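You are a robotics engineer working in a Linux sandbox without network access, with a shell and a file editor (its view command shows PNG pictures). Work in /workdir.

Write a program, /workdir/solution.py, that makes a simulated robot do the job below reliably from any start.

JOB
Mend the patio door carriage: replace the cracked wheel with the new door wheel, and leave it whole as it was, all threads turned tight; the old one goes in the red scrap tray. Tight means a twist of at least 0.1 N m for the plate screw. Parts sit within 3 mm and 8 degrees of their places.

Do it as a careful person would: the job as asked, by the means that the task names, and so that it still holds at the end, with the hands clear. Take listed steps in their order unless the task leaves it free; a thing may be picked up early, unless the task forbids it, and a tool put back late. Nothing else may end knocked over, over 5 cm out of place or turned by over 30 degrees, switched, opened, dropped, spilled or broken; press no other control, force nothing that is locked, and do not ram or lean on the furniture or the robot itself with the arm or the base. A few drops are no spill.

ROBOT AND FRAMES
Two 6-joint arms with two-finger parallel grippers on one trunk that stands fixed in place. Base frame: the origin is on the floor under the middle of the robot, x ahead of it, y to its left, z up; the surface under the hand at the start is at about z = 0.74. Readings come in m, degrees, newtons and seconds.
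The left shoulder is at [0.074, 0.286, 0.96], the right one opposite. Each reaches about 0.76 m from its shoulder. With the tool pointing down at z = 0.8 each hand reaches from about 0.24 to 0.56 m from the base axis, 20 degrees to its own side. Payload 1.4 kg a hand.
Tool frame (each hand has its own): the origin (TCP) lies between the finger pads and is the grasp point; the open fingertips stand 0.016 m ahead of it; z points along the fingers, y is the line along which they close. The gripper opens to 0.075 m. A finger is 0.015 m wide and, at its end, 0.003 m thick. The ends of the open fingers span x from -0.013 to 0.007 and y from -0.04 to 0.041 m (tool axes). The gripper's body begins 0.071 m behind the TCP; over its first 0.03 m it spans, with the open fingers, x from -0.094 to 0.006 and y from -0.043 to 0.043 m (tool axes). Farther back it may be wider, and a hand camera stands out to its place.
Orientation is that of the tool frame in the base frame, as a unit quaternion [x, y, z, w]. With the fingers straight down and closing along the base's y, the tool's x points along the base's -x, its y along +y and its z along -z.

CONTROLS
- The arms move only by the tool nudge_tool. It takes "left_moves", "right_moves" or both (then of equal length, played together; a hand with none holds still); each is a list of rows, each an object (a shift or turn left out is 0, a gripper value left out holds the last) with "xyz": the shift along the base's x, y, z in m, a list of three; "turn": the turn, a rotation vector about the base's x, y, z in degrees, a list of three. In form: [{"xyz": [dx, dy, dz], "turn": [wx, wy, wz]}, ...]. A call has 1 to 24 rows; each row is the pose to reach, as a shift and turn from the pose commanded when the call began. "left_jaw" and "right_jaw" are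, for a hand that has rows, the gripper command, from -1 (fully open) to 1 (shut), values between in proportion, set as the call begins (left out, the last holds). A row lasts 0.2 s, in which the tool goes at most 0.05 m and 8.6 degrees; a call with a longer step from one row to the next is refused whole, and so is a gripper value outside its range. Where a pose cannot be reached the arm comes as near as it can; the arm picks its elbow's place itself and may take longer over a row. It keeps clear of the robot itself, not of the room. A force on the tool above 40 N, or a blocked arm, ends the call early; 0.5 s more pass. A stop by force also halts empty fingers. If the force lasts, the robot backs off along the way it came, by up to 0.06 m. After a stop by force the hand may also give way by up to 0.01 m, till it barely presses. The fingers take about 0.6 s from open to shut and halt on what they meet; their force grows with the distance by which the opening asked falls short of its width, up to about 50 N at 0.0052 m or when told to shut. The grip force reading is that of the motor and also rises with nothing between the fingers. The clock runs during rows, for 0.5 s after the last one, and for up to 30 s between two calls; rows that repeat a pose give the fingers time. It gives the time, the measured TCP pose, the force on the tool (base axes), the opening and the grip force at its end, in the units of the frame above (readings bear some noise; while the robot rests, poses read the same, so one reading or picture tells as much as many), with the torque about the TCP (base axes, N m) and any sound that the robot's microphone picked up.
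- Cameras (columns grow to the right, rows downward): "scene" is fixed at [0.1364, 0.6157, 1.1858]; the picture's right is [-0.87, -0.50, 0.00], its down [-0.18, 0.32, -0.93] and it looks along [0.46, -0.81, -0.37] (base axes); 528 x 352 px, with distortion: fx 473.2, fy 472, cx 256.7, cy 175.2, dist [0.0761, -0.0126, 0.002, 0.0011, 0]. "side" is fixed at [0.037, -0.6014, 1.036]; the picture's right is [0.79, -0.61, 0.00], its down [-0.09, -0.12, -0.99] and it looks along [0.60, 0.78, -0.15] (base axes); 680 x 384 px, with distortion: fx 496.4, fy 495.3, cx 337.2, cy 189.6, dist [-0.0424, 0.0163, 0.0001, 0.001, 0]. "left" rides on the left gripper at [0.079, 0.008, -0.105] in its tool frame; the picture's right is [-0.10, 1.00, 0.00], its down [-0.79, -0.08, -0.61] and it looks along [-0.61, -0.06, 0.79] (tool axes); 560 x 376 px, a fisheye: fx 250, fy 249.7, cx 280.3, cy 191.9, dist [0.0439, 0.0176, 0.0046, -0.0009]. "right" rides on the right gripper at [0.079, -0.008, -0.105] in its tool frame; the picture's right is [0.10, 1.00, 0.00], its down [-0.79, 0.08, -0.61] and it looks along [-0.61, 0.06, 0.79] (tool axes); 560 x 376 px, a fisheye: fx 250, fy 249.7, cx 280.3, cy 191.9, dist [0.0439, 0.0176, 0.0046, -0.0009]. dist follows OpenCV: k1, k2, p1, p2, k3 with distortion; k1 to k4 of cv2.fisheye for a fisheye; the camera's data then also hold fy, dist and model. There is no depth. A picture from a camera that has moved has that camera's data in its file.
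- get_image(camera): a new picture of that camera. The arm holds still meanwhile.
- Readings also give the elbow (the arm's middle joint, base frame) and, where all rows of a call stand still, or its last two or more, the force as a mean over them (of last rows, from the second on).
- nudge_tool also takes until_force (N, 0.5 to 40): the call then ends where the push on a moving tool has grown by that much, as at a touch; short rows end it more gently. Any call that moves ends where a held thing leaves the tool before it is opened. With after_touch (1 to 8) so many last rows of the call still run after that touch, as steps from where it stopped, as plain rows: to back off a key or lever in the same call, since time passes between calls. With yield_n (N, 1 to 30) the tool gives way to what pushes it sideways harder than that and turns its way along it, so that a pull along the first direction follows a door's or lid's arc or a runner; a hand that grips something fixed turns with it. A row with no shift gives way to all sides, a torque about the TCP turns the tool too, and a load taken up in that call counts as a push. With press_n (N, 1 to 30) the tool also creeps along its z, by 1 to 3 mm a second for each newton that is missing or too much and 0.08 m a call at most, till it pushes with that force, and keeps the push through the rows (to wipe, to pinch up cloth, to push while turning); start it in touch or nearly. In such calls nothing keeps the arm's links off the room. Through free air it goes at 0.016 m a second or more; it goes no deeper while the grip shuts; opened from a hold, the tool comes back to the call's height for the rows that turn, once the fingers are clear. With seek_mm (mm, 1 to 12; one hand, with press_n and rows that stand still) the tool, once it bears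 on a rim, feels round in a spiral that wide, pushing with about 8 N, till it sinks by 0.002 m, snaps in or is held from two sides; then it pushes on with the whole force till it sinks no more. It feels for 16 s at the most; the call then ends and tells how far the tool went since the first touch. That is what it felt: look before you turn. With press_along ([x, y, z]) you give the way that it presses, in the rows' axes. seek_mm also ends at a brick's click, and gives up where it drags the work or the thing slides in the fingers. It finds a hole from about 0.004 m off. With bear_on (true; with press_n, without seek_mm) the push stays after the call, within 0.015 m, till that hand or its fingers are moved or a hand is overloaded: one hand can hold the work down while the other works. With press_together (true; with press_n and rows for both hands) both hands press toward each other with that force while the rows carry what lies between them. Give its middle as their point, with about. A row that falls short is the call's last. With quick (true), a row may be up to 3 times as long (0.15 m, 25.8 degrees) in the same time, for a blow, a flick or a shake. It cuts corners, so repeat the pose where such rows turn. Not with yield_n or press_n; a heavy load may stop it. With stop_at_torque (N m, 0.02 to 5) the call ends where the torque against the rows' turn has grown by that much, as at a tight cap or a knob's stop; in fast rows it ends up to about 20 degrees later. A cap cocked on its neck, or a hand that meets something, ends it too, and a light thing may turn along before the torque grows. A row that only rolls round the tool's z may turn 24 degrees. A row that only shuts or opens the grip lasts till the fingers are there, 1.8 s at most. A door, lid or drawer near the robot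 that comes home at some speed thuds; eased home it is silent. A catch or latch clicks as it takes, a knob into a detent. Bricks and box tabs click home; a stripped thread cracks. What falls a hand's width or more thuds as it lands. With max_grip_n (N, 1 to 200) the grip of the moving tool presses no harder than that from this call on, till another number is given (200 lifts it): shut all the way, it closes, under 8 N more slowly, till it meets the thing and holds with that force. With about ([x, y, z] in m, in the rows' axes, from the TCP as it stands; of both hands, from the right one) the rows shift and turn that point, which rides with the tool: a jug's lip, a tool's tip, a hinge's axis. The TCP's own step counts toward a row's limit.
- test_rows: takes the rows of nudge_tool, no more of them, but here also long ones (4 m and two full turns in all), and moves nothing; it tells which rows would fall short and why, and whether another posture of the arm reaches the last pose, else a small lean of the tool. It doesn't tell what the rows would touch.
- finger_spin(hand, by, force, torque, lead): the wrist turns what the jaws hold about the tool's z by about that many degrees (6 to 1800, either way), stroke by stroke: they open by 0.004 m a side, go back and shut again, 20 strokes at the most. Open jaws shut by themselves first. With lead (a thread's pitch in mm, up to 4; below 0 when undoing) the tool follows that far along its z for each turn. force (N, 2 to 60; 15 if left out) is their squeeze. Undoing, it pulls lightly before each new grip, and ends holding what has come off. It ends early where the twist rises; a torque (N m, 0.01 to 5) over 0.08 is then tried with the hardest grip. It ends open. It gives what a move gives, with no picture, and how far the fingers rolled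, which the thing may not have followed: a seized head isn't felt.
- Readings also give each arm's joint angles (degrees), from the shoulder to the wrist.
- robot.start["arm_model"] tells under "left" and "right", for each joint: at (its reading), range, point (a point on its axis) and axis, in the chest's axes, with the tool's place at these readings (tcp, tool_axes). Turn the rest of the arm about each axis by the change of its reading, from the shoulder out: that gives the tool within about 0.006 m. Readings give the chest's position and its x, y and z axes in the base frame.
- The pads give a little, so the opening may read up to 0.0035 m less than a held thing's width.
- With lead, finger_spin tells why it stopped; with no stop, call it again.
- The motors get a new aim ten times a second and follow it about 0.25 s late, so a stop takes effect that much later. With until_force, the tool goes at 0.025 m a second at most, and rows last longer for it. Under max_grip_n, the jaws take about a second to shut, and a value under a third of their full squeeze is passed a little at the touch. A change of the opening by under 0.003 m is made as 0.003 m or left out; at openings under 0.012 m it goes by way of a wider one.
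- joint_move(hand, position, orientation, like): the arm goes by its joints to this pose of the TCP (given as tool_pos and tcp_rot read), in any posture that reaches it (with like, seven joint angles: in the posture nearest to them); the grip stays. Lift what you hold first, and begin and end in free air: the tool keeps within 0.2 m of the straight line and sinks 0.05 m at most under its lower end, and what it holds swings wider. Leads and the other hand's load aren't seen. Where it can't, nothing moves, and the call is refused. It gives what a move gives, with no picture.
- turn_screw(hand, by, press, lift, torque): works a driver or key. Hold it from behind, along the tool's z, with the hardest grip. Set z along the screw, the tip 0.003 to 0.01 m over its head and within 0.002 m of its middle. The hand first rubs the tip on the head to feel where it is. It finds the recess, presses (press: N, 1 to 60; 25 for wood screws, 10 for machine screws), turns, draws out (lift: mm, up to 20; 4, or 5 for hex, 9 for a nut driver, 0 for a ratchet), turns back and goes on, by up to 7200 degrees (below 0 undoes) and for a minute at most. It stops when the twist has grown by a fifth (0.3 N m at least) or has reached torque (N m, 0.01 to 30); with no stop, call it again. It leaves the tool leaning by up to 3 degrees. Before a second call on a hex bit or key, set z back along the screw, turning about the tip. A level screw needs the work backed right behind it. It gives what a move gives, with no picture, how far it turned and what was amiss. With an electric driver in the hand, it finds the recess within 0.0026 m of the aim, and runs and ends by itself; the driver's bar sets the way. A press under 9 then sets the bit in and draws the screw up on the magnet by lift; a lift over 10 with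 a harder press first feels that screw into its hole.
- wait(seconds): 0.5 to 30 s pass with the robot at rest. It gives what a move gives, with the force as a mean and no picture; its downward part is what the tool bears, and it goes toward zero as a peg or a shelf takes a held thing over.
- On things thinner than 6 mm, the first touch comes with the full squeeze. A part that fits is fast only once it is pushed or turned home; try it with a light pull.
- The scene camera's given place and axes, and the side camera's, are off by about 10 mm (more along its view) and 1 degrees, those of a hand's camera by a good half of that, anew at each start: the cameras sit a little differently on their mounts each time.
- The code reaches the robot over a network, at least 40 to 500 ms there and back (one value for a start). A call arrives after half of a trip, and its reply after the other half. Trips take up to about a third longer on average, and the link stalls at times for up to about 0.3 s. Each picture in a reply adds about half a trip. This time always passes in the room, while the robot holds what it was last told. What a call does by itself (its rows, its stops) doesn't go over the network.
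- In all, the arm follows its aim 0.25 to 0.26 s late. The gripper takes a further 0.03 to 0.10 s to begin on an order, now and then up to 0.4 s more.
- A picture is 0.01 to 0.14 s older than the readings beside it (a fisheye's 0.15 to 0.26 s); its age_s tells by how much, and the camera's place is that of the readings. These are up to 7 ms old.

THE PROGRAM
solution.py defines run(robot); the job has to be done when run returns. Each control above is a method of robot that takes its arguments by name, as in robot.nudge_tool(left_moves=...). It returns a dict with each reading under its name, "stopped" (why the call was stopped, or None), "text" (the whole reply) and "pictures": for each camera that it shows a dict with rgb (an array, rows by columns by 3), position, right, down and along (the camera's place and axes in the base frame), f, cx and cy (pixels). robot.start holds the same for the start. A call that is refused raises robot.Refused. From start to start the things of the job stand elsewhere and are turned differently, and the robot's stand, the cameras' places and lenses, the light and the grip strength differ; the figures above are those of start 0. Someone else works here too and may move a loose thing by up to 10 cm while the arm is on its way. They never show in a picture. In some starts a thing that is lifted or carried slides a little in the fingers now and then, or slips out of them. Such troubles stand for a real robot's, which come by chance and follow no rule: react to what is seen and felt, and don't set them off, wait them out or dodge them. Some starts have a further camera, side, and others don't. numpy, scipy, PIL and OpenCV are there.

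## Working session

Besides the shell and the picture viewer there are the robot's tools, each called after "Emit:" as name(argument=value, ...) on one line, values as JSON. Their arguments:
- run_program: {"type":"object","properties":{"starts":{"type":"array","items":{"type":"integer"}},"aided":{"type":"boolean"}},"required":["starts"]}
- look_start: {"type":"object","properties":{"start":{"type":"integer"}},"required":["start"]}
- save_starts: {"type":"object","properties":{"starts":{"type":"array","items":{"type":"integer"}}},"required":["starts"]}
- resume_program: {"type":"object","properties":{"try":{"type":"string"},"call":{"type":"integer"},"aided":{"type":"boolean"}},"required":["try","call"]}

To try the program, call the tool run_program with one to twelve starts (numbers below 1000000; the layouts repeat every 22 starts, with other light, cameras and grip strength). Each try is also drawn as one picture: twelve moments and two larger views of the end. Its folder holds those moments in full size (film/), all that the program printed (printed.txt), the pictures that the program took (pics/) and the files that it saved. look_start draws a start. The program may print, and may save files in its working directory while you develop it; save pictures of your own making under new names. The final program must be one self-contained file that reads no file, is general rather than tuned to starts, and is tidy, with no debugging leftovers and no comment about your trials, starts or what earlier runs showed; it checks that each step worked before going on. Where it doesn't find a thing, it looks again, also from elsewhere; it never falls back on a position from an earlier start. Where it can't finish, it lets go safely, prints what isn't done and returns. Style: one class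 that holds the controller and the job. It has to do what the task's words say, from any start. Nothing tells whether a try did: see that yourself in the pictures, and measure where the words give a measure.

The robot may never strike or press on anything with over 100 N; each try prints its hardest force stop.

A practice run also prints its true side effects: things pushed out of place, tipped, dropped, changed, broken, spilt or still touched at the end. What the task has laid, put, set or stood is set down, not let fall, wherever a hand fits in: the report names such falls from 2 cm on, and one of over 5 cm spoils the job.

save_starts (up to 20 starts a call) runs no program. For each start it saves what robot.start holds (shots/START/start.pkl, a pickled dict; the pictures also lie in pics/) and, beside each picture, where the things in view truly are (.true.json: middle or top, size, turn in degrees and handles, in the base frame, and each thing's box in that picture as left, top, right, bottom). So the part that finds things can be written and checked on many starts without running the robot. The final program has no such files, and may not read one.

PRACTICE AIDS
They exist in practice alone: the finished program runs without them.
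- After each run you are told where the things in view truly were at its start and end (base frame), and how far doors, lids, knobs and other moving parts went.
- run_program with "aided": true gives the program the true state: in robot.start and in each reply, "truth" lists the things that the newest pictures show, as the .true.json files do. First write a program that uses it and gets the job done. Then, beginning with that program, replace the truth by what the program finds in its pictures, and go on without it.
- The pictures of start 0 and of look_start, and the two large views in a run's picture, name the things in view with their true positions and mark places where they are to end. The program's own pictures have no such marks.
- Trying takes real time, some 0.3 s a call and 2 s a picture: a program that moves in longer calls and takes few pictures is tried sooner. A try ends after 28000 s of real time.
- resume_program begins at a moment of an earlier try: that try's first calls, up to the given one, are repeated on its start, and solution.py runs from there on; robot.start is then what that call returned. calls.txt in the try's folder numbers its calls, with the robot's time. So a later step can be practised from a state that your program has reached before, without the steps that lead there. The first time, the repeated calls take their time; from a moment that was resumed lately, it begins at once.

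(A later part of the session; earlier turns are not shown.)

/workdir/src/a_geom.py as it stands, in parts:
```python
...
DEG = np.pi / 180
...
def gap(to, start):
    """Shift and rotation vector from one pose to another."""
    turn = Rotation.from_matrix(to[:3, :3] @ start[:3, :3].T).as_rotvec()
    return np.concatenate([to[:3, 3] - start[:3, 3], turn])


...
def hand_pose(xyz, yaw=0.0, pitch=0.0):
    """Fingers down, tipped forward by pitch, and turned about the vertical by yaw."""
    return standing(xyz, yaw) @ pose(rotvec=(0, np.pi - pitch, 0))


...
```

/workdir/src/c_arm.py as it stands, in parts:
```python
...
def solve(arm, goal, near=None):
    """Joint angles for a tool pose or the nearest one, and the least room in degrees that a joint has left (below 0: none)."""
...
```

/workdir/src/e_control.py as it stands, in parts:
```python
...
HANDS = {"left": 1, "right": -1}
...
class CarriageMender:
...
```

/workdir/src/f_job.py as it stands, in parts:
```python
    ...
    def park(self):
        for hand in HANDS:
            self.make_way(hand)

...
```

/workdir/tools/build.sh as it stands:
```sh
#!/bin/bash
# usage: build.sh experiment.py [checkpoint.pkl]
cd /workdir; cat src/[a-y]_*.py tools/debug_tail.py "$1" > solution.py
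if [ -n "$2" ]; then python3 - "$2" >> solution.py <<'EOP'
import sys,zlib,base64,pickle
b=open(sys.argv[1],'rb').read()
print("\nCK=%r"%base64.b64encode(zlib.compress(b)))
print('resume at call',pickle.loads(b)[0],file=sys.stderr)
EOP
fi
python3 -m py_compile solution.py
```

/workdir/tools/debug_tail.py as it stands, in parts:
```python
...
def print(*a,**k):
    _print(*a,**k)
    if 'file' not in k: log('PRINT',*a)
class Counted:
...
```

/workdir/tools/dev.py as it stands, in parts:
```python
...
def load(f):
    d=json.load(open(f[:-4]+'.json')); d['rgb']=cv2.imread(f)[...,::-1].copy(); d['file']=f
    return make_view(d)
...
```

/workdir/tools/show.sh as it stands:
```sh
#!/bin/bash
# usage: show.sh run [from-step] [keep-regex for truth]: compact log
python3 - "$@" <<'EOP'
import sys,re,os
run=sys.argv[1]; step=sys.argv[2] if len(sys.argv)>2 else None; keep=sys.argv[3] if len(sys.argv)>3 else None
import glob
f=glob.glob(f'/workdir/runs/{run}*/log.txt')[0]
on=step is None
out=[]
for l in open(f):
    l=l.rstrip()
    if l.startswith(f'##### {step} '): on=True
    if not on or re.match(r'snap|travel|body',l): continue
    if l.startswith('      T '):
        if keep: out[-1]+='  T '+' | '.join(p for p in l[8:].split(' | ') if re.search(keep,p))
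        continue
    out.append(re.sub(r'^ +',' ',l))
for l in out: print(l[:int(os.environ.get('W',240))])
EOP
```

Emit:
run_program(starts=[1,3,4,5,6,17], aided=true)

```text
start 1: the program ran to its end; ended at 806 s after 368 calls; force stops 0; side effects: none; picture: runs/028_start1/film.png
truly, at the start (base frame, m): door wheel middle [0.357, -0.237, 0.748], turned -124.0 degrees; door wheel middle [0.484, -0.14, 0.764], turned -90.0 degrees; side plate middle [0.49, -0.1, 0.788], turned -90.0 degrees; plate screw middle [0.49, -0.006, 0.782], turned -90.0 degrees; plate screw middle [0.49, -0.194, 0.782], turned -90.0 degrees; cracked wheel middle [0.484, -0.06, 0.764], turned -90.0 degrees; red scrap tray top [0.557, 0.178, 0.744], turned 23.0 degrees; electric cross screwdriver middle [0.502, -0.374, 0.899], turned -68.0 degrees; way bar (green end pushed in: it drives in; red: o middle [0.498, -0.376, 0.848], slid to 0.005 (shut -0.005, open 0.005); carriage body middle [0.49, -0.1, 0.767], turned -90.0 degrees; electric cross screwdriver shaft middle [0.503, -0.374, 0.795], turned to -0.0 degrees (shut 0.0, open 360.0); tool block middle [0.503, -0.373, 0.775], turned -68.0 degrees; scrap tray middle [0.557, 0.178, 0.754], turned -67.0 degrees
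truly, at the end (base frame, m): door wheel middle [0.484, -0.06, 0.764], turned -130.0 degrees; door wheel middle [0.484, -0.14, 0.764], turned -90.0 degrees; side plate middle [0.489, -0.1, 0.788], turned -90.0 degrees; plate screw middle [0.49, -0.006, 0.782], turned 166.0 degrees; plate screw middle [0.49, -0.194, 0.782], turned -145.0 degrees; cracked wheel middle [0.559, 0.178, 0.752], turned -112.0 degrees; red scrap tray top [0.557, 0.178, 0.744], turned 23.0 degrees; electric cross screwdriver middle [0.505, -0.374, 0.899], turned -68.0 degrees; way bar (green end pushed in: it drives in; red: o middle [0.499, -0.376, 0.849], slid to 0.005 (shut -0.005, open 0.005); electric cross screwdriver shaft middle [0.503, -0.374, 0.795], turned to 6788.5 degrees (shut 0.0, open 360.0); tool block middle [0.503, -0.373, 0.775], turned -68.0 degrees; carriage body middle [0.49, -0.1, 0.767], turned -90.0 degrees; scrap tray middle [0.557, 0.178, 0.754], turned -67.0 degrees
truly, parts that move: way bar (green end pushed in: it drives in; red: o slides from -5 (shut) to 5 (open) mm: 5 at the start, -5 to 5 on the way, 5 at the end; electric cross screwdriver shaft turns from 0 (shut) to 360 (open) degrees: -0 at the start, -0 to 9964.3 on the way, 6788.5 at the end

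start 3: the program ran to its end; ended at 1126 s after 456 calls; force stops 0; side effects: none; picture: runs/028_start3/film.png
truly, at the start (base frame, m): door wheel middle [0.582, 0.0, 0.748], turned -44.0 degrees; door wheel middle [0.484, -0.14, 0.764], turned -90.0 degrees; side plate middle [0.49, -0.1, 0.788], turned -90.0 degrees; plate screw middle [0.49, -0.006, 0.782], turned -90.0 degrees; plate screw middle [0.49, -0.194, 0.782], turned -90.0 degrees; cracked wheel middle [0.484, -0.06, 0.764], turned -90.0 degrees; red scrap tray top [0.509, 0.137, 0.744], turned 22.0 degrees; carriage body middle [0.49, -0.1, 0.767], turned -90.0 degrees; electric cross screwdriver middle [0.63, -0.349, 0.899], turned -68.0 degrees; scrap tray middle [0.509, 0.137, 0.754], turned -68.0 degrees; way bar (green end pushed in: it drives in; red: o middle [0.626, -0.35, 0.848], slid to 0.005 (shut -0.005, open 0.005); electric cross screwdriver shaft middle [0.631, -0.348, 0.795], turned to -0.0 degrees (shut 0.0, open 360.0); tool block middle [0.631, -0.348, 0.775], turned -68.0 degrees
truly, at the end (base frame, m): door wheel middle [0.484, -0.06, 0.764], turned -62.0 degrees; door wheel middle [0.484, -0.14, 0.764], turned -90.0 degrees; side plate middle [0.49, -0.1, 0.788], turned -90.0 degrees; plate screw middle [0.49, -0.006, 0.782], turned -92.0 degrees; plate screw middle [0.49, -0.194, 0.782], turned -26.0 degrees; cracked wheel middle [0.507, 0.139, 0.752], turned -123.0 degrees; red scrap tray top [0.509, 0.137, 0.744], turned 22.0 degrees; electric cross screwdriver middle [0.63, -0.349, 0.899], turned -68.0 degrees; way bar (green end pushed in: it drives in; red: o middle [0.626, -0.35, 0.848], slid to 0.005 (shut -0.005, open 0.005);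 scrap tray middle [0.509, 0.137, 0.754], turned -68.0 degrees; carriage body middle [0.49, -0.1, 0.767], turned -90.0 degrees; electric cross screwdriver shaft middle [0.631, -0.348, 0.795], turned to 8695.4 degrees (shut 0.0, open 360.0); tool block middle [0.631, -0.348, 0.775], turned -68.0 degrees
truly, parts that move: way bar (green end pushed in: it drives in; red: o slides from -5 (shut) to 5 (open) mm: 5 at the start, -5 to 5 on the way, 5 at the end; electric cross screwdriver shaft turns from 0 (shut) to 360 (open) degrees: -0 at the start, -0 to 11763.8 on the way, 8695.4 at the end
Trying again: the new wheel doesn't find the pin.
Trying again: the new wheel doesn't find the pin.
Trying again: the new wheel doesn't find the pin.
Trying again: the new wheel doesn't find the pin.
Trying again: the plate slipped out of the fingers.

start 4: the program ran to its end; ended at 167 s after 57 calls; force stops 0; side effects: none; picture: runs/028_start4/film.png
truly, at the start (base frame, m): door wheel middle [0.69, -0.207, 0.748], turned 79.0 degrees; door wheel middle [0.534, -0.24, 0.764], turned -90.0 degrees; side plate middle [0.54, -0.2, 0.788], turned -90.0 degrees; plate screw middle [0.54, -0.106, 0.782], turned -90.0 degrees; plate screw middle [0.54, -0.294, 0.782], turned -90.0 degrees; cracked wheel middle [0.534, -0.16, 0.764], turned -90.0 degrees; red scrap tray top [0.659, 0.032, 0.744], turned -18.0 degrees; electric cross screwdriver middle [0.556, -0.42, 0.899], turned -76.0 degrees; way bar (green end pushed in: it drives in; red: o middle [0.552, -0.421, 0.848], slid to 0.005 (shut -0.005, open 0.005); carriage body middle [0.54, -0.2, 0.767], turned -90.0 degrees; electric cross screwdriver shaft middle [0.557, -0.419, 0.795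], turned to -0.0 degrees (shut 0.0, open 360.0); tool block middle [0.557, -0.419, 0.775], turned -76.0 degrees; scrap tray middle [0.659, 0.032, 0.754], turned -108.0 degrees
truly, at the end (base frame, m): door wheel middle [0.69, -0.207, 0.748], turned 79.0 degrees; door wheel middle [0.534, -0.24, 0.764], turned -90.0 degrees; side plate middle [0.54, -0.2, 0.788], turned -90.0 degrees; plate screw middle [0.54, -0.106, 0.782], turned -90.0 degrees; plate screw middle [0.54, -0.294, 0.782], turned -90.0 degrees; cracked wheel middle [0.534, -0.16, 0.764], turned -90.0 degrees; red scrap tray top [0.659, 0.032, 0.744], turned -18.0 degrees; electric cross screwdriver middle [0.354, -0.273, 0.761], turned -100.0 degrees; way bar (green end pushed in: it drives in; red: o middle [0.366, -0.224, 0.761], slid to -0.005 (shut -0.005, open 0.005); electric cross screwdriver shaft middle [0.369, -0.171, 0.761], turned to 0.0 degrees (shut 0.0, open 360.0); carriage body middle [0.54, -0.2, 0.767], turned -90.0 degrees; tool block middle [0.557, -0.419, 0.775], turned -76.0 degrees
truly, parts that move: way bar (green end pushed in: it drives in; red: o slides from -5 (shut) to 5 (open) mm: 5 at the start, -5 to 5 on the way, -5 at the end; electric cross screwdriver shaft turns from 0 (shut) to 360 (open) degrees: -0 at the start, -0 to -0 on the way, 0 at the end
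Trying again: the driver slipped out of the fingers.
Unfinished: the block is nowhere to be seen

start 5: the program ran to its end; ended at 827 s after 375 calls; force stops 0; side effects: none; picture: runs/028_start5/film.png
truly, at the start (base frame, m): door wheel middle [0.348, -0.027, 0.748], turned 151.0 degrees; door wheel middle [0.484, -0.09, 0.764], turned -90.0 degrees; side plate middle [0.49, -0.05, 0.788], turned -90.0 degrees; plate screw middle [0.49, 0.044, 0.782], turned -90.0 degrees; plate screw middle [0.49, -0.144, 0.782], turned -90.0 degrees; cracked wheel middle [0.484, -0.01, 0.764], turned -90.0 degrees; red scrap tray top [0.566, 0.166, 0.744], turned 27.0 degrees; electric cross screwdriver middle [0.512, -0.284, 0.899], turned -63.0 degrees; way bar (green end pushed in: it drives in; red: o middle [0.508, -0.286, 0.848], slid to 0.005 (shut -0.005, open 0.005); carriage body middle [0.49, -0.05, 0.767], turned -90.0 degrees; electric cross screwdriver shaft middle [0.513, -0.284, 0.795], turned to -0.0 degrees (shut 0.0, open 360.0); tool block middle [0.513, -0.284, 0.775], turned -63.0 degrees; scrap tray middle [0.566, 0.166, 0.754], turned -63.0 degrees
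truly, at the end (base frame, m): door wheel middle [0.485, -0.01, 0.764], turned 107.0 degrees; door wheel middle [0.484, -0.09, 0.764], turned -90.0 degrees; side plate middle [0.49, -0.051, 0.788], turned -90.0 degrees; plate screw middle [0.49, 0.044, 0.782], turned -136.0 degrees; plate screw middle [0.49, -0.144, 0.782], turned 100.0 degrees; cracked wheel middle [0.567, 0.166, 0.752], turned -105.0 degrees; red scrap tray top [0.566, 0.166, 0.744], turned 27.0 degrees; electric cross screwdriver middle [0.515, -0.285, 0.899], turned -63.0 degrees; way bar (green end pushed in: it drives in; red: o middle [0.509, -0.287, 0.849], slid to 0.005 (shut -0.005, open 0.005); electric cross screwdriver shaft middle [0.512, -0.284, 0.795], turned to 7744.8 degrees (shut 0.0, open 360.0); tool block middle [0.512, -0.284, 0.775], turned -63.0 degrees; scrap tray middle [0.566, 0.166, 0.754], turned -63.0 degrees; carriage body middle [0.49, -0.05, 0.767], turned -90.0 degrees
truly, parts that move: way bar (green end pushed in: it drives in; red: o slides from -5 (shut) to 5 (open) mm: 5 at the start, -5 to 5 on the way, 5 at the end; electric cross screwdriver shaft turns from 0 (shut) to 360 (open) degrees: -0 at the start, -0 to 10887.2 on the way, 7744.8 at the end

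start 6: the program ran to its end; ended at 941 s after 768 calls; force stops 0; side effects: bog wheel is still touched; picture: runs/028_start6/film.png
truly, at the start (base frame, m): door wheel middle [0.647, -0.001, 0.748], turned -128.0 degrees; door wheel middle [0.484, -0.09, 0.764], turned -90.0 degrees; side plate middle [0.49, -0.05, 0.788], turned -90.0 degrees; plate screw middle [0.49, 0.044, 0.782], turned -90.0 degrees; plate screw middle [0.49, -0.144, 0.782], turned -90.0 degrees; cracked wheel middle [0.484, -0.01, 0.764], turned -90.0 degrees; red scrap tray top [0.418, 0.17, 0.744], turned -156.0 degrees; electric cross screwdriver middle [0.515, -0.268, 0.899], turned -89.0 degrees; way bar (green end pushed in: it drives in; red: o middle [0.51, -0.268, 0.848], slid to 0.005 (shut -0.005, open 0.005); scrap tray middle [0.418, 0.17, 0.754], turned 114.0 degrees; carriage body middle [0.49, -0.05, 0.767], turned -90.0 degrees; electric cross screwdriver shaft middle [0.515, -0.268, 0.795], turned to -0.0 degrees (shut 0.0, open 360.0); tool block middle [0.516, -0.268, 0.775], turned -89.0 degrees
truly, at the end (base frame, m): door wheel middle [0.261, 0.032, 0.83], turned -132.0 degrees; spacer ring middle [0.33, 0.093, 0.743], turned -31.0 degrees; door wheel middle [0.484, -0.09, 0.764], turned -90.0 degrees; spacer ring middle [0.484, -0.09, 0.775], turned -90.0 degrees; side plate middle [0.36, -0.067, 0.749], turned -90.0 degrees; plate screw middle [0.362, 0.028, 0.748], turned 29.0 degrees; plate screw middle [0.361, -0.16, 0.748], turned -122.0 degrees; cracked wheel middle [0.417, 0.171, 0.752], turned -116.0 degrees; red scrap tray top [0.418, 0.17, 0.744], turned -156.0 degrees; scrap tray middle [0.418, 0.17, 0.754], turned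 114.0 degrees; electric cross screwdriver middle [0.518, -0.269, 0.899], turned -90.0 degrees; carriage body middle [0.49, -0.05, 0.767], turned -90.0 degrees; way bar (green end pushed in: it drives in; red: o middle [0.522, -0.268, 0.848], slid to -0.005 (shut -0.005, open 0.005); electric cross screwdriver shaft middle [0.515, -0.268, 0.795], turned to 10256.1 degrees (shut 0.0, open 360.0); tool block middle [0.515, -0.268, 0.775], turned -89.0 degrees
truly, parts that move: way bar (green end pushed in: it drives in; red: o slides from -5 (shut) to 5 (open) mm: 5 at the start, -5 to 5 on the way, -5 at the end; electric cross screwdriver shaft turns from 0 (shut) to 360 (open) degrees: -0 at the start, -0 to 10256.1 on the way, 10256.1 at the end
Trying again: the hand doesn't get to its place.
Trying again: the hand doesn't get to its place.
Trying again: the hand doesn't get to its place.
Trying again: the hand doesn't get to its place.
Trying again: the hand doesn't get to its place.
Trying again: the hand doesn't get to its place.
Unfinished: the hand doesn't get to its place

start 17: the program ran to its end; ended at 521 s after 218 calls; force stops 0; side effects: bog block power is still touched; picture: runs/028_start17/film.png
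truly, at the start (base frame, m): door wheel middle [0.457, -0.181, 0.748], turned -127.0 degrees; door wheel middle [0.534, -0.24, 0.764], turned -90.0 degrees; side plate middle [0.54, -0.2, 0.788], turned -90.0 degrees; plate screw middle [0.54, -0.106, 0.782], turned -90.0 degrees; plate screw middle [0.54, -0.294, 0.782], turned -90.0 degrees; cracked wheel middle [0.534, -0.16, 0.764], turned -90.0 degrees; red scrap tray top [0.493, 0.01, 0.744], turned 129.0 degrees; scrap tray middle [0.493, 0.01, 0.754], turned 39.0 degrees; carriage body middle [0.54, -0.2, 0.767], turned -90.0 degrees; electric cross screwdriver middle [0.648, -0.413, 0.899], turned -72.0 degrees; way bar (green end pushed in: it drives in; red: o middle [0.644, -0.415, 0.848], slid to 0.005 (shut -0.005, open 0.005); electric cross screwdriver shaft middle [0.649, -0.413, 0.795], turned to -0.0 degrees (shut 0.0, open 360.0); tool block middle [0.649, -0.413, 0.775], turned -72.0 degrees
truly, at the end (base frame, m): door wheel middle [0.457, -0.181, 0.748], turned -127.0 degrees; door wheel middle [0.533, -0.24, 0.764], turned -90.0 degrees; side plate middle [0.54, -0.2, 0.788], turned -90.0 degrees; plate screw middle [0.539, -0.106, 0.786], turned -8.0 degrees; plate screw middle [0.539, -0.294, 0.786], turned -75.0 degrees; cracked wheel middle [0.533, -0.16, 0.764], turned -90.0 degrees; red scrap tray top [0.493, 0.01, 0.744], turned 129.0 degrees; electric cross screwdriver middle [0.651, -0.4, 0.976], turned -83.0 degrees; way bar (green end pushed in: it drives in; red: o middle [0.659, -0.4, 0.926], slid to -0.005 (shut -0.005, open 0.005); electric cross screwdriver shaft middle [0.656, -0.401, 0.873], turned to 20115.4 degrees (shut 0.0, open 360.0); carriage body middle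 [0.54, -0.2, 0.767], turned -90.0 degrees; tool block middle [0.687, -0.404, 0.775], turned -84.0 degrees; scrap tray middle [0.493, 0.01, 0.754], turned 39.0 degrees; leaflet middle [0.865, -0.134, 0.873], turned -88.0 degrees
truly, parts that move: way bar (green end pushed in: it drives in; red: o slides from -5 (shut) to 5 (open) mm: 5 at the start, -5 to 5 on the way, -5 at the end; electric cross screwdriver shaft turns from 0 (shut) to 360 (open) degrees: -0 at the start, -0 to 20115.4 on the way, 20115.4 at the end
Trying again: the screw didn't go all the way.
Trying again: the hand doesn't get to its place.
Trying again: the driver doesn't go into its hole.
Trying again: the hand doesn't get to its place.
Trying again: the hand doesn't get to its place.
Trying again: the arm stopped early: stopped in row 15 (right hand): the arm was blocked; the commanded pose is now the measured one.
Trying again: the driver can't be made out in the hand.
Unfinished: the driver can't be made out in the hand
```

```bash
cd /workdir; W=200 tools/show.sh 028_start4 1 'shaft|bar' | grep -v align | sed -n 8,60p
```

```text
 play 21 right 15 [-0.9, -0.0, 0.3, -0.1, -0.1, -0.2] [-1.3, 0.1, -0.7] 0.0749
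sight right stand 0.79 674 [-0.3, -0.5, 0.0, -0.0, 0.1, -0.0] 0.6
sight right block 0.82 228 [0.2, -0.1, -0.1, -0.0, -0.1, 0.0] 0.2
refine driver 1 0.75 92 [-0.5, -0.0, -0.1, -0.0, 0.2, 0.2] 1
 play 23 right 15 [-0.2, 0.5, -0.2, -0.1, 0.1, 0.0] [-0.5, 0.9, -0.9] 0.0749
 play 24 right 7 [0.0, 0.1, -0.1, 0.0, -0.1, -0.0] [-1.0, 0.5, 0.2] 0.0416  {'max_grip_n': 200, 'right_jaw': 1.0}
 play 25 right 12 [-0.1, -0.8, 0.4, -0.1, 0.0, -0.1] [2.5, 0.6, -2.4] 0.0416
>> lifted driver  driver@[15.8, -220.7, 88.1]  T bar [13, -221, 187] 0.005 | r shaft [19, -220, 85] 0.0
 play 26 right 24 [0.4, 0.1, -1.8, -0.5, 0.1, -0.3] [-0.8, 0.4, -3.9] 0.0416
 play 27 right 6 [-0.2, -0.6, -0.3, -0.3, 0.1, -0.1] [-1.0, 0.7, -3.3] 0.0416
refine driver 1 0.62 68 [-1.2, 0.7, -1.5, 0.3, -0.4, -0.3] 5
 play 29 left 3 [-0.4, 0.1, -0.8, -0.1, -0.1, -0.1] [-0.4, 0.4, -0.5] 0.0749  {'max_grip_n': 200, 'left_jaw': -1.0}
 play 30 left 21 [1.5, 3.0, 1.9, 0.2, 0.1, 0.5] [1.6, 0.5, 0.8] 0.0749
 play 31 left 15 [0.0, 0.5, 0.3, 0.1, 0.0, 0.0] [-0.5, -0.1, -0.4] 0.0749
refine driver 1 0.59 101 [-0.8, -1.2, 1.1, -0.5, -0.9, -0.0] 3
bar 1.0 0.0
 play 33 left 13 [-0.1, 0.2, -0.8, -0.0, 0.0, 0.1] [-1.0, 1.5, -0.5] 0.0749
 play 34 left 7 [-1.6, 0.8, -0.4, 0.3, 0.1, -0.0] [-0.9, 0.5, -0.7] 0.0749
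>> at the bar  driver@[-139.1, 234.8, 139.8]  T bar [-129, 196, 231] 0.005 | r shaft [-139, 238, 138] 0.0
 play 35 left 7 [0.2, -0.2, 1.0, -0.1, -0.3, 0.3] [1.1, -0.8, -0.4] 0.0528 stopped in row 4 (left hand): the held thing left the tool; the commanded pose is now the measured one {'max_grip_n': 6, 'lef
>> pinched 0.0528  driver@[-142.4, 234.2, 139.2] heard: click stopped in row 4 (left hand): the held thing left the tool; the commanded pose is now the measured one  T bar [-123, 199, 230] -0.005 | r 
 play 36 left 3 [-0.6, 0.4, -1.9, 0.2, 0.7, 0.1] [0.5, 0.2, -0.3] 0.0746  {'max_grip_n': 200, 'left_jaw': -1.0}
 play 37 left 5 [-0.4, -2.0, -0.7, -0.2, -0.1, -0.1] [1.0, -0.9, 0.3] 0.0746
 play 38 left 13 [-1.5, 0.2, -1.6, 0.0, 0.2, -0.2] [0.1, 0.0, 0.1] 0.0746
refine driver 1 0.57 98 [0.3, 1.3, 0.3, -0.0, -0.0, 0.1] 3
bar 0.0 1.0
 play 40 left 5 [0.4, -2.2, 1.0, -0.2, -0.3, 0.1] [0.1, -0.6, -0.4] 0.0746
 play 41 left 22 [0.6, -2.0, 0.9, -0.1, -0.4, -0.5] [0.0, -0.3, 0.2] 0.0746
=== checkpoint 02 call 41 clock 124.0 cpu 19
##### 2 undo the plate's screws
 play 42 right 24 [-13.7, 87.3, 48.7, 8.9, -0.5, 6.7] [-1.8, 1.2, -1.1] 0.0 stopped in row 8 (right hand): the held thing left the tool; the commanded pose is now the measured one  heard: thud stopped
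 play 43 right 3 [1.1, 0.3, -0.1, 0.2, 0.0, 0.1] [1.0, 0.2, -0.4] 0.0558  {'max_grip_n': 200, 'right_jaw': -0.4933333333333334}
PRINT Trying again: the driver slipped out of the fingers.
 play 44 right 8 [1.6, 0.2, -2.6, 0.3, 0.5, 0.4] [0.2, 0.0, -0.3] 0.0558
sight right stand 0.78 637 [0.8, -0.2, 0.8, 0.0, -0.0, 0.0] 0.7
spot block 0.45 160 0.28 [ 0.5615 -0.4232  0.7386] 14
spot block 0.11 38 0.03 [ 0.5365 -0.386   0.741 ] 4
spot block 0.26 53 0.08 [ 0.5776 -0.2237  0.7401] 0
spot block 0.2 72 0.08 [ 0.5818 -0.4351  0.7396] 104
 play 46 right 11 [1.0, -1.0, 0.1, 0.1, -0.3, -0.1] [-0.9, -1.1, -0.8] 0.0558
sight right stand 0.72 399 [-0.6, 0.9, -0.7, 0.2, 0.1, -0.0] 1.1
spot block 0.23 76 0.09 [ 0.5819 -0.4353  0.7393] -76
spot block 0.13 35 0.03 [ 0.5355 -0.3649  0.7389] -77
spot block 0.11 35 0.03 [ 0.476  -0.3643  0.7388] -91
spot block 0.47 163 0.29 [ 0.5616 -0.4234  0.7382] 14
 play 48 right 13 [0.9, -0.2, 0.1, 0.3, 0.2, -0.2] [1.6, 1.5, 0.6] 0.0558
sight right stand 0.69 257 [1.1, 0.1, -0.5, -0.0, 0.1, 0.1] 1.3
spot block 0.14 39 0.04 [ 0.5727 -0.2271  0.7399] -103
spot block 0.16 50 0.05 [ 0.625  -0.232   0.7384] -92
spot block 0.2 53 0.07 [ 0.5818 -0.2238  0.7404] 0
 play 50 right 13 [4.9, -0.3, -1.0, 0.1, -0.2, -0.1] [0.4, 0.4, -0.1] 0.0558
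sight right stand 0.78 633 [-0.6, -3.0, -1.2, -0.2, 0.3, -0.2] 4.1
spot block 0.26 77 0.1 [ 0.5371 -0.4094  0.741 ] -77
```

View /workdir/runs/028_start4/film.png

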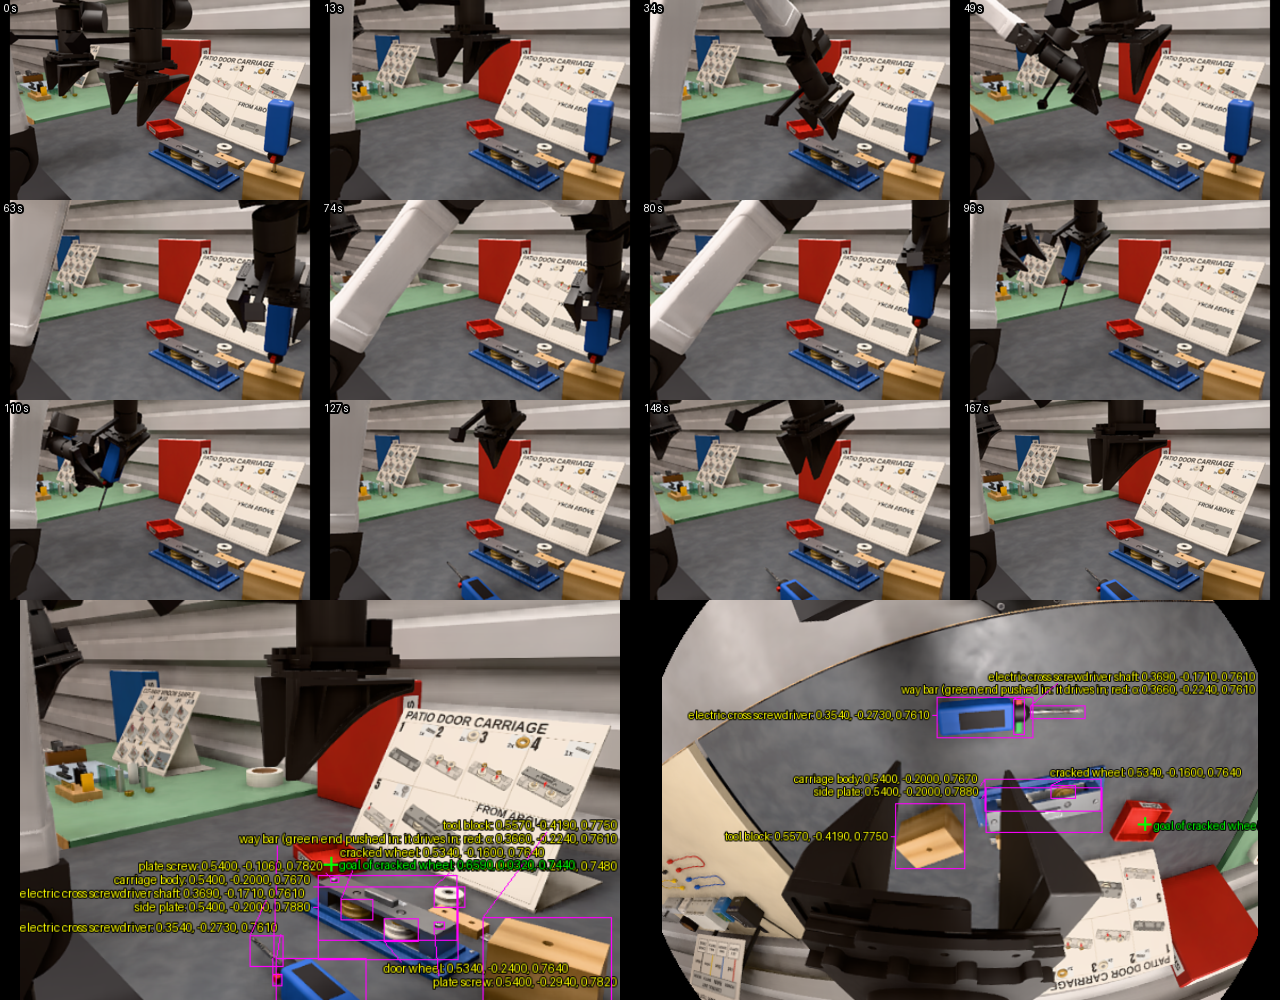

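```bash
cd /workdir; W=190 tools/show.sh 028_start6 8 'wheel' | sed -n 1,75p | cut -c1-190 | awk 'NR<48'
```

```text
##### 8 fit the new wheel
plan new wheel ('left', 0.767944870877505)
 play 187 left 3 [-0.5, 0.8, -2.2, 0.0, 0.2, 0.1] [-0.5, 0.4, -0.6] 0.0575  {'max_grip_n': 200, 'left_jaw': -0.5733333333333333}
 play 188 left 24 [0.1, 1.0, -1.3, 0.0, 0.2, -0.1] [1.3, -0.2, 0.3] 0.0575
sight left stand 0.56 273 [0.8, 0.9, -0.8, 0.3, 0.0, 0.3] 4.6
sight left new wheel 0.78 57 [-0.6, 1.4, 0.3, -0.0, -0.1, -0.0] 0.5
 play 190 left 14 [0.7, -0.7, 2.8, -0.1, -0.2, 0.2] [-0.8, 0.1, 0.1] 0.0575
sight left stand 0.53 249 [-0.3, 1.7, -0.5, 0.2, 0.2, 0.0] 4.5
sight left new wheel 0.67 49 [-1.3, 1.9, 0.3, -0.1, -0.1, -0.0] 0.5
 align [ 2.1 -2.7  5.2]
 play 192 left 13 [-0.1, 0.7, -1.2, 0.0, 0.2, -0.1] [1.4, -0.4, -0.8] 0.0575
 align [-0.2  0.7 -1.2]
 play 193 left 6 [0.9, 0.5, 7.2, -0.3, -0.4, 0.0] [1.4, -0.3, 0.0] 0.0575
 sink [-1.0, -0.4, -7.0, 0.3, 0.4, -0.0]
 play 194 left 3 [0.5, 0.4, 3.6, -0.1, -0.2, -0.1] [-4.3, 3.4, 1.2] 0.0575
 sink [0.1, -0.1, 1.5, -0.0, -0.1, 0.1]
>> at the new wheel [-0.1, 0.1, -1.5, 0.0, 0.1, -0.1]  T r wheel [157, 49, 8] 0 | r wheel [-6, -40, 24] 0 | d wheel [-73, 221, 12] 0
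 play 195 left 7 [1.5, 0.7, 3.1, -0.4, -0.6, 0.0] [1.1, -2.2, 1.0] 0.0431  {'max_grip_n': 25, 'left_jaw': 1.0}
 play 196 left 8 [-1.5, 1.4, -8.3, 0.2, 0.5, -0.1] [2.0, -0.1, -1.9] 0.0431
>> lifted new wheel [-1.6, 1.4, -8.1, 0.2, 0.5, -0.1]  new wheel@[153.7, 53.4, 18.9]  T r wheel [155, 51, 26] 0 | r wheel [-6, -40, 24] 0 | d wheel [-73, 221, 12] 0
sight left stand 0.56 276 [-0.2, 1.2, 0.9, 0.1, 0.3, -0.1] 3.5
refine new wheel 1 0.54 32 [-0.1, 0.1, -0.3, 0.3, 0.2, -0.0] 5
 play 198 left 24 [0.0, 0.0, 0.0, 0.0, 0.0, 0.0] [-0.2, -1.5, 0.3] 0.0431   left hand out of reach, approached as far as the arm can: row 17 (row 17: the arm would meet the robot's body; sho
 play 199 left 13 [0.0, 0.0, 0.0, 0.0, 0.0, 0.0] [-0.3, 0.0, 0.0] 0.0431   left hand out of reach, approached as far as the arm can: row 1 (row 1: the arm would meet the robot's body; short 
 play 200 left 12 [0.0, 0.0, 0.0, 0.0, 0.0, 0.0] [0.5, 0.5, -0.2] 0.0431   left hand out of reach, approached as far as the arm can: row 1 (row 1: the arm would meet the robot's body; short 
 play 201 left 11 [0.0, 0.0, 0.0, 0.0, 0.0, 0.0] [0.9, -0.3, -0.8] 0.0431   left hand out of reach, approached as far as the arm can: row 1 (row 1: the arm would meet the robot's body; short
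 play 202 left 10 [0.0, 0.0, 0.0, 0.0, 0.0, 0.0] [0.2, -0.8, -0.1] 0.0431   left hand out of reach, approached as far as the arm can: row 1 (row 1: the arm would meet the robot's body; short
 play 203 left 9 [0.0, 0.0, 0.0, 0.0, 0.0, 0.0] [0.3, 0.6, -0.3] 0.0431   left hand out of reach, approached as far as the arm can: row 1 (row 1: the arm would meet the robot's body; short b
 play 204 left 8 [0.0, 0.0, 0.0, 0.0, 0.0, 0.0] [0.0, 0.7, 0.2] 0.0431   left hand out of reach, approached as far as the arm can: row 1 (row 1: the arm would meet the robot's body; short by
 play 205 left 7 [0.0, 0.0, 0.0, 0.0, 0.0, 0.0] [0.1, -0.4, -0.6] 0.0431   left hand out of reach, approached as far as the arm can: row 1 (row 1: the arm would meet the robot's body; short 
 play 206 left 6 [0.0, 0.0, 0.0, 0.0, 0.0, 0.0] [-0.2, -0.9, 0.6] 0.0431   left hand out of reach, approached as far as the arm can: row 1 (row 1: the arm would meet the robot's body; short 
 play 207 left 5 [0.0, 0.0, 0.0, 0.0, 0.0, 0.0] [0.2, -0.6, -0.4] 0.0431   left hand out of reach, approached as far as the arm can: row 1 (row 1: the arm would meet the robot's body; short 
 play 208 left 4 [0.0, 0.0, 0.0, 0.0, 0.0, 0.0] [0.8, -0.5, 0.2] 0.0431   left hand out of reach, approached as far as the arm can: row 1 (row 1: the arm would meet the robot's body; short b
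 play 209 left 3 [0.0, 0.0, 0.0, 0.0, 0.0, 0.0] [0.0, -0.1, -0.1] 0.0431   left hand out of reach, approached as far as the arm can: row 1 (row 1: the arm would meet the robot's body; short 
 play 210 left 2 [0.0, 0.0, 0.0, 0.0, 0.0, 0.0] [0.1, 0.1, -1.0] 0.0431   left hand out of reach, approached as far as the arm can: row 1 (row 1: the arm would meet the robot's body; short b
 play 211 left 1 [0.0, 0.0, 0.0, 0.0, 0.0, 0.0] [0.2, -0.6, -0.4] 0.0431   left hand out of reach, approached as far as the arm can: row 1 (row 1: the arm would meet the robot's body; short 
sight left stand 0.68 364 [0.2, -2.6, 3.0, -0.1, -0.2, -0.0] 2.6
refine new wheel 1 0.72 41 [4.9, -6.5, -0.8, -0.5, -0.4, -0.0] 5
 align [10.4 -2.9 19.7]
 play 213 left 14 [0.0, 0.0, 0.0, 0.0, 0.0, 0.0] [-0.5, 0.0, -0.1] 0.0431   left hand out of reach, approached as far as the arm can: row 1 (row 1: the arm would meet the robot's body; short
 play 214 left 13 [0.0, 0.0, 0.0, 0.0, 0.0, 0.0] [-0.3, 0.2, 0.1] 0.0431   left hand out of reach, approached as far as the arm can: row 1 (row 1: the arm would meet the robot's body; short 
 play 215 left 12 [0.0, 0.0, 0.0, 0.0, 0.0, 0.0] [0.9, 0.4, -0.7] 0.0431   left hand out of reach, approached as far as the arm can: row 1 (row 1: the arm would meet the robot's body; short 
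 play 216 left 11 [0.0, 0.0, 0.0, 0.0, 0.0, 0.0] [0.4, -1.4, 0.0] 0.0431   left hand out of reach, approached as far as the arm can: row 1 (row 1: the arm would meet the robot's body; short 
 play 217 left 10 [0.0, 0.0, 0.0, 0.0, 0.0, 0.0] [0.6, 0.3, -0.2] 0.0431   left hand out of reach, approached as far as the arm can: row 1 (row 1: the arm would meet the robot's body; short 
 play 218 left 9 [0.0, 0.0, 0.0, 0.0, 0.0, 0.0] [0.8, -0.1, -1.1] 0.0431   left hand out of reach, approached as far as the arm can: row 1 (row 1: the arm would meet the robot's body; short 
 play 219 left 8 [0.0, 0.0, 0.0, 0.0, 0.0, 0.0] [0.6, -0.7, -0.6] 0.0431   left hand out of reach, approached as far as the arm can: row 1 (row 1: the arm would meet the robot's body; short 
 play 220 left 7 [0.0, 0.0, 0.0, 0.0, 0.0, 0.0] [0.1, 0.3, -0.8] 0.0431   left hand out of reach, approached as far as the arm can: row 1 (row 1: the arm would meet the robot's body; short b
```

```bash
cd /workdir; W=170 tools/show.sh 028_start17 3 'shaft|block' | sed -n 1,50p | cut -c1-170
```

```text
##### 3 put the driver down
 play 139 left 22 [2.5, -1.2, 0.8, -0.3, -0.4, 0.2] [0.0, 0.1, 0.7] 0.0749
 play 140 right 24 [-0.9, -0.4, -2.4, 0.2, 0.5, -0.0] [2.0, -0.6, -2.4] 0.0419
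 play 141 right 2 [-0.5, -0.4, -2.2, 0.2, 0.3, 0.2] [1.2, -0.3, -1.8] 0.0419
sight right stand 0.57 320 [-1.1, 0.9, 0.9, 0.1, -0.1, 0.1] 1.1
refine driver 1 0.78 106 [0.7, 0.1, 0.1, -0.0, 0.4, -0.1] 1
sight right block 0.94 91 [0.5, -0.7, 1.1, -0.1, -0.1, -0.1] 0.9
 play 143 right 16 [0.5, 0.0, 4.7, -0.1, -0.3, -0.2] [-3.0, 1.0, -5.2] 0.0419
 play 144 left 24 [1.5, 2.6, 3.6, -0.7, -0.2, 0.5] [-2.9, 2.1, 0.6] 0.0749
 play 145 left 3 [-1.5, 3.0, -0.2, -0.0, 0.2, 0.4] [-1.3, 1.5, 0.1] 0.0749
sight left stand 0.79 301 [-1.0, -1.1, -0.8, -0.2, 0.1, 0.2] 2.8
sight right stand 0.58 130 [7.5, 0.6, 3.7, 0.2, -0.7, 0.0] 16.1
sight left block 0.82 149 [-0.9, 0.8, -0.3, 0.0, -0.0, -0.2] 0.3
refine driver 2 0.57 205 [-4.1, -1.0, -5.4, 0.3, -1.3, 0.1] 3
>> watched  driver@[99.2, -213.2, 85.8]  T r shaft [100, -211, 86] 15633.2 | l block [110, -213, 35] 0
 align [-9.9 -0.6  9.8]
 play 148 right 13 [-3.6, 1.2, -14.6, 1.0, 2.5, 0.1] [0.0, -0.2, -1.7] 0.0419
 align [-19.1   6.8 -17.7]
 play 149 right 13 [-1.3, -0.3, -0.6, -0.3, -0.2, -0.0] [-10.8, 2.6, -5.7] 0.0419
 align [-8.9  1.7 -5.6]
 play 150 right 13 [0.3, 0.4, -0.5, 0.2, -0.2, 0.3] [-10.9, 2.3, -3.1] 0.0419
 align [-7.4  3.9 -5.6]
 play 151 right 13 [2.6, -0.9, 14.1, -0.5, -2.1, -0.3] [0.1, -0.4, -1.8] 0.0419
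 align [0.7 0.2 7.8]
 play 152 right 13 [0.8, 2.1, -1.4, 0.2, -0.6, 0.3] [-11.1, 2.4, -4.4] 0.0419
 align [-5.9  5.6 -6.8]
 play 153 right 13 [0.3, 2.3, -2.2, 0.8, -0.3, 0.5] [-19.1, 5.8, -4.2] 0.0419
PRINT Trying again: the hand doesn't get to its place.
 play 154 right 9 [-3.9, 2.5, -17.5, 0.7, 2.8, 0.1] [3.9, -1.0, -1.1] 0.0419
 play 155 left 24 [1.6, -2.7, 0.2, -0.0, -0.4, 0.2] [-0.6, 0.1, -2.2] 0.0749
 play 156 left 3 [3.2, -1.6, 0.4, 0.0, -0.8, 0.2] [0.7, -0.5, 1.9] 0.0749
 play 157 right 15 [-2.7, -1.3, -16.0, 0.1, 2.7, -0.4] [1.2, -1.3, -2.5] 0.0419
sight right stand 0.55 318 [-3.5, 0.8, -1.1, -0.0, 0.1, 0.1] 5.8
refine driver 1 0.79 106 [2.1, 0.5, 0.2, 0.1, -0.3, -0.0] 1
sight right block 0.89 82 [0.3, -0.6, 0.3, -0.0, -0.0, 0.1] 0.1
 play 159 right 15 [-1.4, -1.0, -9.7, -0.1, 1.7, -0.3] [-0.3, 0.5, -3.1] 0.0419
 play 160 left 24 [1.1, 0.5, 6.3, -0.5, -0.0, 0.5] [0.3, 0.0, 1.5] 0.0749
 play 161 left 3 [0.3, 2.0, 0.6, 0.1, 0.6, 0.5] [-1.2, 1.6, -0.3] 0.0749
sight left stand 0.78 333 [0.0, -0.7, -0.2, -0.1, -0.1, 0.0] 1.3
sight right stand 0.65 277 [3.2, 0.6, 2.1, 0.1, -0.5, -0.0] 11.6
sight left block 0.86 159 [-0.4, 0.8, 0.0, -0.0, -0.0, -0.2] 0.1
sight right block 0.81 50 [0.5, -1.2, 1.7, -0.2, 0.0, 0.2] 8.1
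refine driver 2 0.55 193 [-2.0, -1.2, -0.1, 0.1, 0.5, -0.3] 3
>> watched  driver@[73.9, -211.2, 76.7]  T r shaft [75, -211, 77] 16878.6 | l block [110, -213, 35] 0
 align [-35.3   1.5   0.7]
 play 164 right 13 [-1.5, -0.4, 2.2, -0.2, -0.0, -0.1] [-2.9, 0.8, -4.0] 0.0419
 align [-7.7  1.1 -1.5]
 play 165 right 13 [-1.3, 2.2, -2.1, 0.5, 0.0, 0.4] [-18.4, 6.2, -6.1] 0.0419
 align [-7.9  5.9 -5.9]
 play 166 right 13 [1.0, 3.4, -1.6, 0.6, -0.2, 0.7] [-13.5, 3.6, -1.2] 0.0419
```

```bash
cd /workdir; grep -A3 "##### 3" runs/028_start17/log.txt | cut -c1-150;  grep -n "travel" runs/028_start17/log.txt | sed -n 28,45p; grep -E "play (198|199) " runs/028_start6/log.txt | cut -c1-400; grep -B1 "play 198 " runs/028_start6/log.txt | head -1; python3 - <<'EOP'
import pickle,numpy as np
d=pickle.load(open('/workdir/shots/0/start.pkl','rb'))
for h in ('left','right'):
    m=d['arm_model'][h]
    for k in m: print(h,k,np.round(np.array(m[k],float),3).tolist())
print(d['text'][-900:])
EOP
```

```text
##### 3 put the driver down
travel left [0.29 0.34 1.03] lift 0 least 77
      play 139 left 22 [2.5, -1.2, 0.8, -0.3, -0.4, 0.2] [0.0, 0.1, 0.7] 0.0749   
travel right [ 0.5922 -0.4107  0.9989] lift 0 least 20
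383:travel right [ 0.6512 -0.388   0.9947] lift 0 least 18
385:travel left [ 0.4969 -0.1955  0.9   ] lift 0 least 116
410:travel left [0.29 0.34 1.03] lift 0 least 106
413:travel right [ 0.5957 -0.4089  1.004 ] lift 0 least 20
419:travel right [ 0.6369 -0.3849  0.9997] lift 0 least 16
421:travel left [ 0.516  -0.1646  0.9   ] lift 0 least 116
457:travel left [0.29 0.34 1.03] lift 0 least 116
460:travel right [ 0.5965 -0.4065  1.0031] lift 0 least 20
466:travel right [ 0.6463 -0.3857  0.9986] lift 0 least 16
468:travel left [ 0.5178 -0.1649  0.9   ] lift 0 least 119
494:travel left [0.29 0.34 1.03] lift 0 least 116
497:travel right [ 0.5971 -0.4071  1.0018] lift 0 least 20
503:travel right [ 0.6509 -0.3806  1.0018] lift 0 least 17
505:travel left [ 0.5296 -0.16    0.9   ] lift 0 least 116
531:travel left [0.29 0.34 1.03] lift 0 least 113
534:travel right [ 0.6129 -0.396   1.0038] lift 0 least 20
540:travel right [ 0.6609 -0.3744  1.0018] lift 0 least 25
544:travel right [ 0.6231 -0.3859  1.0058] lift 0 least 32
      play 198 left 24 [0.0, 0.0, 0.0, 0.0, 0.0, 0.0] [-0.2, -1.5, 0.3] 0.0431   left hand out of reach, approached as far as the arm can: row 17 (row 17: the arm would meet the robot's body; short by 0.008 m and 0.0 degrees)
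      play 199 left 13 [0.0, 0.0, 0.0, 0.0, 0.0, 0.0] [-0.3, 0.0, 0.0] 0.0431   left hand out of reach, approached as far as the arm can: row 1 (row 1: the arm would meet the robot's body; short by 0.019 m and 1.0 degrees)
travel left [0.2758 0.0253 0.7965] lift 0.02 least 18
left at [44.38, 17.53, 0.01, 86.59, 75.64, 89.64, 44.1]
left range [[-148.0, 173.0], [-88.0, 118.0], [0.0, 0.0], [2.0, 175.0], [-88.0, 88.0], [2.0, 178.0], [-118.0, 118.0]]
left point [[0.06, 0.3, -0.041], [0.074, 0.286, 0.0], [0.074, 0.286, 0.0], [0.131, 0.23, 0.252], [0.311, 0.054, 0.25], [0.34, 0.026, 0.176], [0.312, 0.054, 0.141]]
left axis [[0.0, 0.0, -1.0], [0.699, 0.715, 0.0], [0.0, 0.0, 0.0], [0.699, 0.715, 0.0], [0.699, 0.715, 0.0], [0.715, -0.699, 0.004], [0.001, 0.008, 1.0]]
left slides [0.0, 0.0, 0.0, 0.0, 0.0, 0.0, 0.0]
left tcp [0.267, 0.053, 0.01]
left tool_axes [[-1.0, 0.005, 0.001], [0.005, 1.0, -0.008], [-0.001, -0.008, -1.0]]
right at [26.19, 7.3, 0.0, 91.75, 80.74, 89.69, 26.0]
right range [[-148.0, 173.0], [-88.0, 118.0], [0.0, 0.0], [2.0, 175.0], [-88.0, 88.0], [2.0, 178.0], [-118.0, 118.0]]
right point [[0.06, -0.3, -0.041], [0.078, -0.291, 0.0], [0.078, -0.291, 0.0], [0.108, -0.276, 0.262], [0.334, -0.165, 0.283], [0.369, -0.148, 0.209], [0.334, -0.165, 0.173]]
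right axis [[0.0, 0.0, 1.0], [-0.441, 0.897, 0.0], [0.0, 0.0, 0.0], [-0.441, 0.897, 0.0], [-0.441, 0.897, 0.0], [-0.897, -0.441, -0.004], [0.001, 0.006, -1.0]]
right slides [0.0, 0.0, 0.0, 0.0, 0.0, 0.0, 0.0]
right tcp [0.29, -0.164, 0.042]
right tool_axes [[-1.0, -0.003, -0.001], [-0.003, 1.0, 0.006], [0.001, 0.006, -1.0]]
clock: 0.0
left_tool_pos: [0.2674, 0.0526, 0.9698]
left_tcp_rot: [0.003, 1.0, -0.003, -0.001]
left_wrist_force: [0.3, -0.4, 0.3]
left_torque: [-0.03, -0.02, 0.02]
left_width: 0.075
left_grip_force: 0.1
left_joint angles: [44.4, 17.5, 0.0, 86.6, 75.6, 89.6, 44.1]
left_elbow: [0.1309, 0.23, 1.2119]
right_tool_pos: [0.2899, -0.1643, 1.0022]
right_tcp_rot: [-0.002, 1.0, 0.003, 0.001]
right_wrist_force: [0.8, -0.6, 0.0]
right_torque: [0.02, 0.03, 0.03]
right_width: 0.075
right_grip_force: 0.0
right_joint angles: [26.2, 7.3, 0.0, 91.7, 80.7, 89.7, 26.0]
right_elbow: [0.108, -0.276, 1.222]
chest position: [0.0, -0.0001, 0.9602]
chest axes: [[1.0, 0.0, 0.0], [0.0, 1.0, 0.0], [0.0, 0.0, 1.0]]
```

```bash
cd /workdir; cat > exp/e12.py <<'EOP'
def run(robot):
    m=CarriageMender(Counted(robot))
    m.park()
    rng=np.random.default_rng(1); out=[]
    for k in range(700):
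        hand='right' if k%2 else 'left'; sg=HANDS[hand]
        xyz=np.array([rng.uniform(0.22,0.42),sg*rng.uniform(-0.15,0.4),rng.uniform(0.76,0.9)])
        away=xyz-m.arms[hand]['points'][0]
        goal=hand_pose(xyz,np.arctan2(away[1],away[0])+rng.uniform(-70,70)*DEG,rng.uniform(-20,65)*DEG)
        ang,room=solve(m.arms[hand],goal)
        if room<1: continue
        mid=hand_pose((0.42,sg*0.15,0.9),-sg*20*DEG,20*DEG)
        rows=[gap(p,m.sent[hand]) for p in (mid,goal)]
        r=robot.test_rows(**{hand+'_moves':[{"xyz":s[:3].tolist(),"turn":np.degrees(s[3:]).tolist()} for s in rows]})
        out.append((hand,goal,ang,r['text']))
    pickle.dump((out,m.arms),open('out.pkl','wb'))
    print(len(out))
EOP
tools/build.sh exp/e12.py
```

```text
(no output)
```

Emit:
run_program(starts=[6], aided=true)

```text
start 6: the program ran to its end; ended at 109 s after 641 calls; force stops 0; side effects: none; picture: runs/029_start6/film.png
truly, at the start (base frame, m): door wheel middle [0.647, -0.001, 0.748], turned -128.0 degrees; door wheel middle [0.484, -0.09, 0.764], turned -90.0 degrees; side plate middle [0.49, -0.05, 0.788], turned -90.0 degrees; plate screw middle [0.49, 0.044, 0.782], turned -90.0 degrees; plate screw middle [0.49, -0.144, 0.782], turned -90.0 degrees; cracked wheel middle [0.484, -0.01, 0.764], turned -90.0 degrees; red scrap tray top [0.418, 0.17, 0.744], turned -156.0 degrees; electric cross screwdriver middle [0.515, -0.268, 0.899], turned -89.0 degrees; way bar (green end pushed in: it drives in; red: o middle [0.51, -0.268, 0.848], slid to 0.005 (shut -0.005, open 0.005); scrap tray middle [0.418, 0.17, 0.754], turned 114.0 degrees; carriage body middle [0.49, -0.05, 0.767], turned -90.0 degrees; electric cross screwdriver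 shaft middle [0.515, -0.268, 0.795], turned to -0.0 degrees (shut 0.0, open 360.0); tool block middle [0.516, -0.268, 0.775], turned -89.0 degrees
truly, at the end (base frame, m): door wheel middle [0.647, -0.001, 0.748], turned -128.0 degrees; door wheel middle [0.484, -0.09, 0.764], turned -90.0 degrees; side plate middle [0.49, -0.05, 0.788], turned -90.0 degrees; plate screw middle [0.49, 0.044, 0.782], turned -90.0 degrees; plate screw middle [0.49, -0.144, 0.782], turned -90.0 degrees; cracked wheel middle [0.484, -0.01, 0.764], turned -90.0 degrees; red scrap tray top [0.418, 0.17, 0.744], turned -156.0 degrees; electric cross screwdriver middle [0.515, -0.268, 0.899], turned -89.0 degrees; way bar (green end pushed in: it drives in; red: o middle [0.51, -0.268, 0.848], slid to 0.005 (shut -0.005, open 0.005); electric cross screwdriver shaft middle [0.515, -0.268, 0.795], turned to -0.0 degrees (shut 0.0, open 360.0); scrap tray middle [0.418, 0.17, 0.754], turned 114.0 degrees; tool block middle [0.516, -0.268, 0.775], turned -89.0 degrees; carriage body middle [0.49, -0.05, 0.767], turned -90.0 degrees
truly, parts that move: way bar (green end pushed in: it drives in; red: o slides from -5 (shut) to 5 (open) mm: 5 at the start, 5 to 5 on the way, 5 at the end; electric cross screwdriver shaft turns from 0 (shut) to 360 (open) degrees: -0 at the start, -0 to -0 on the way, -0 at the end
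639
```

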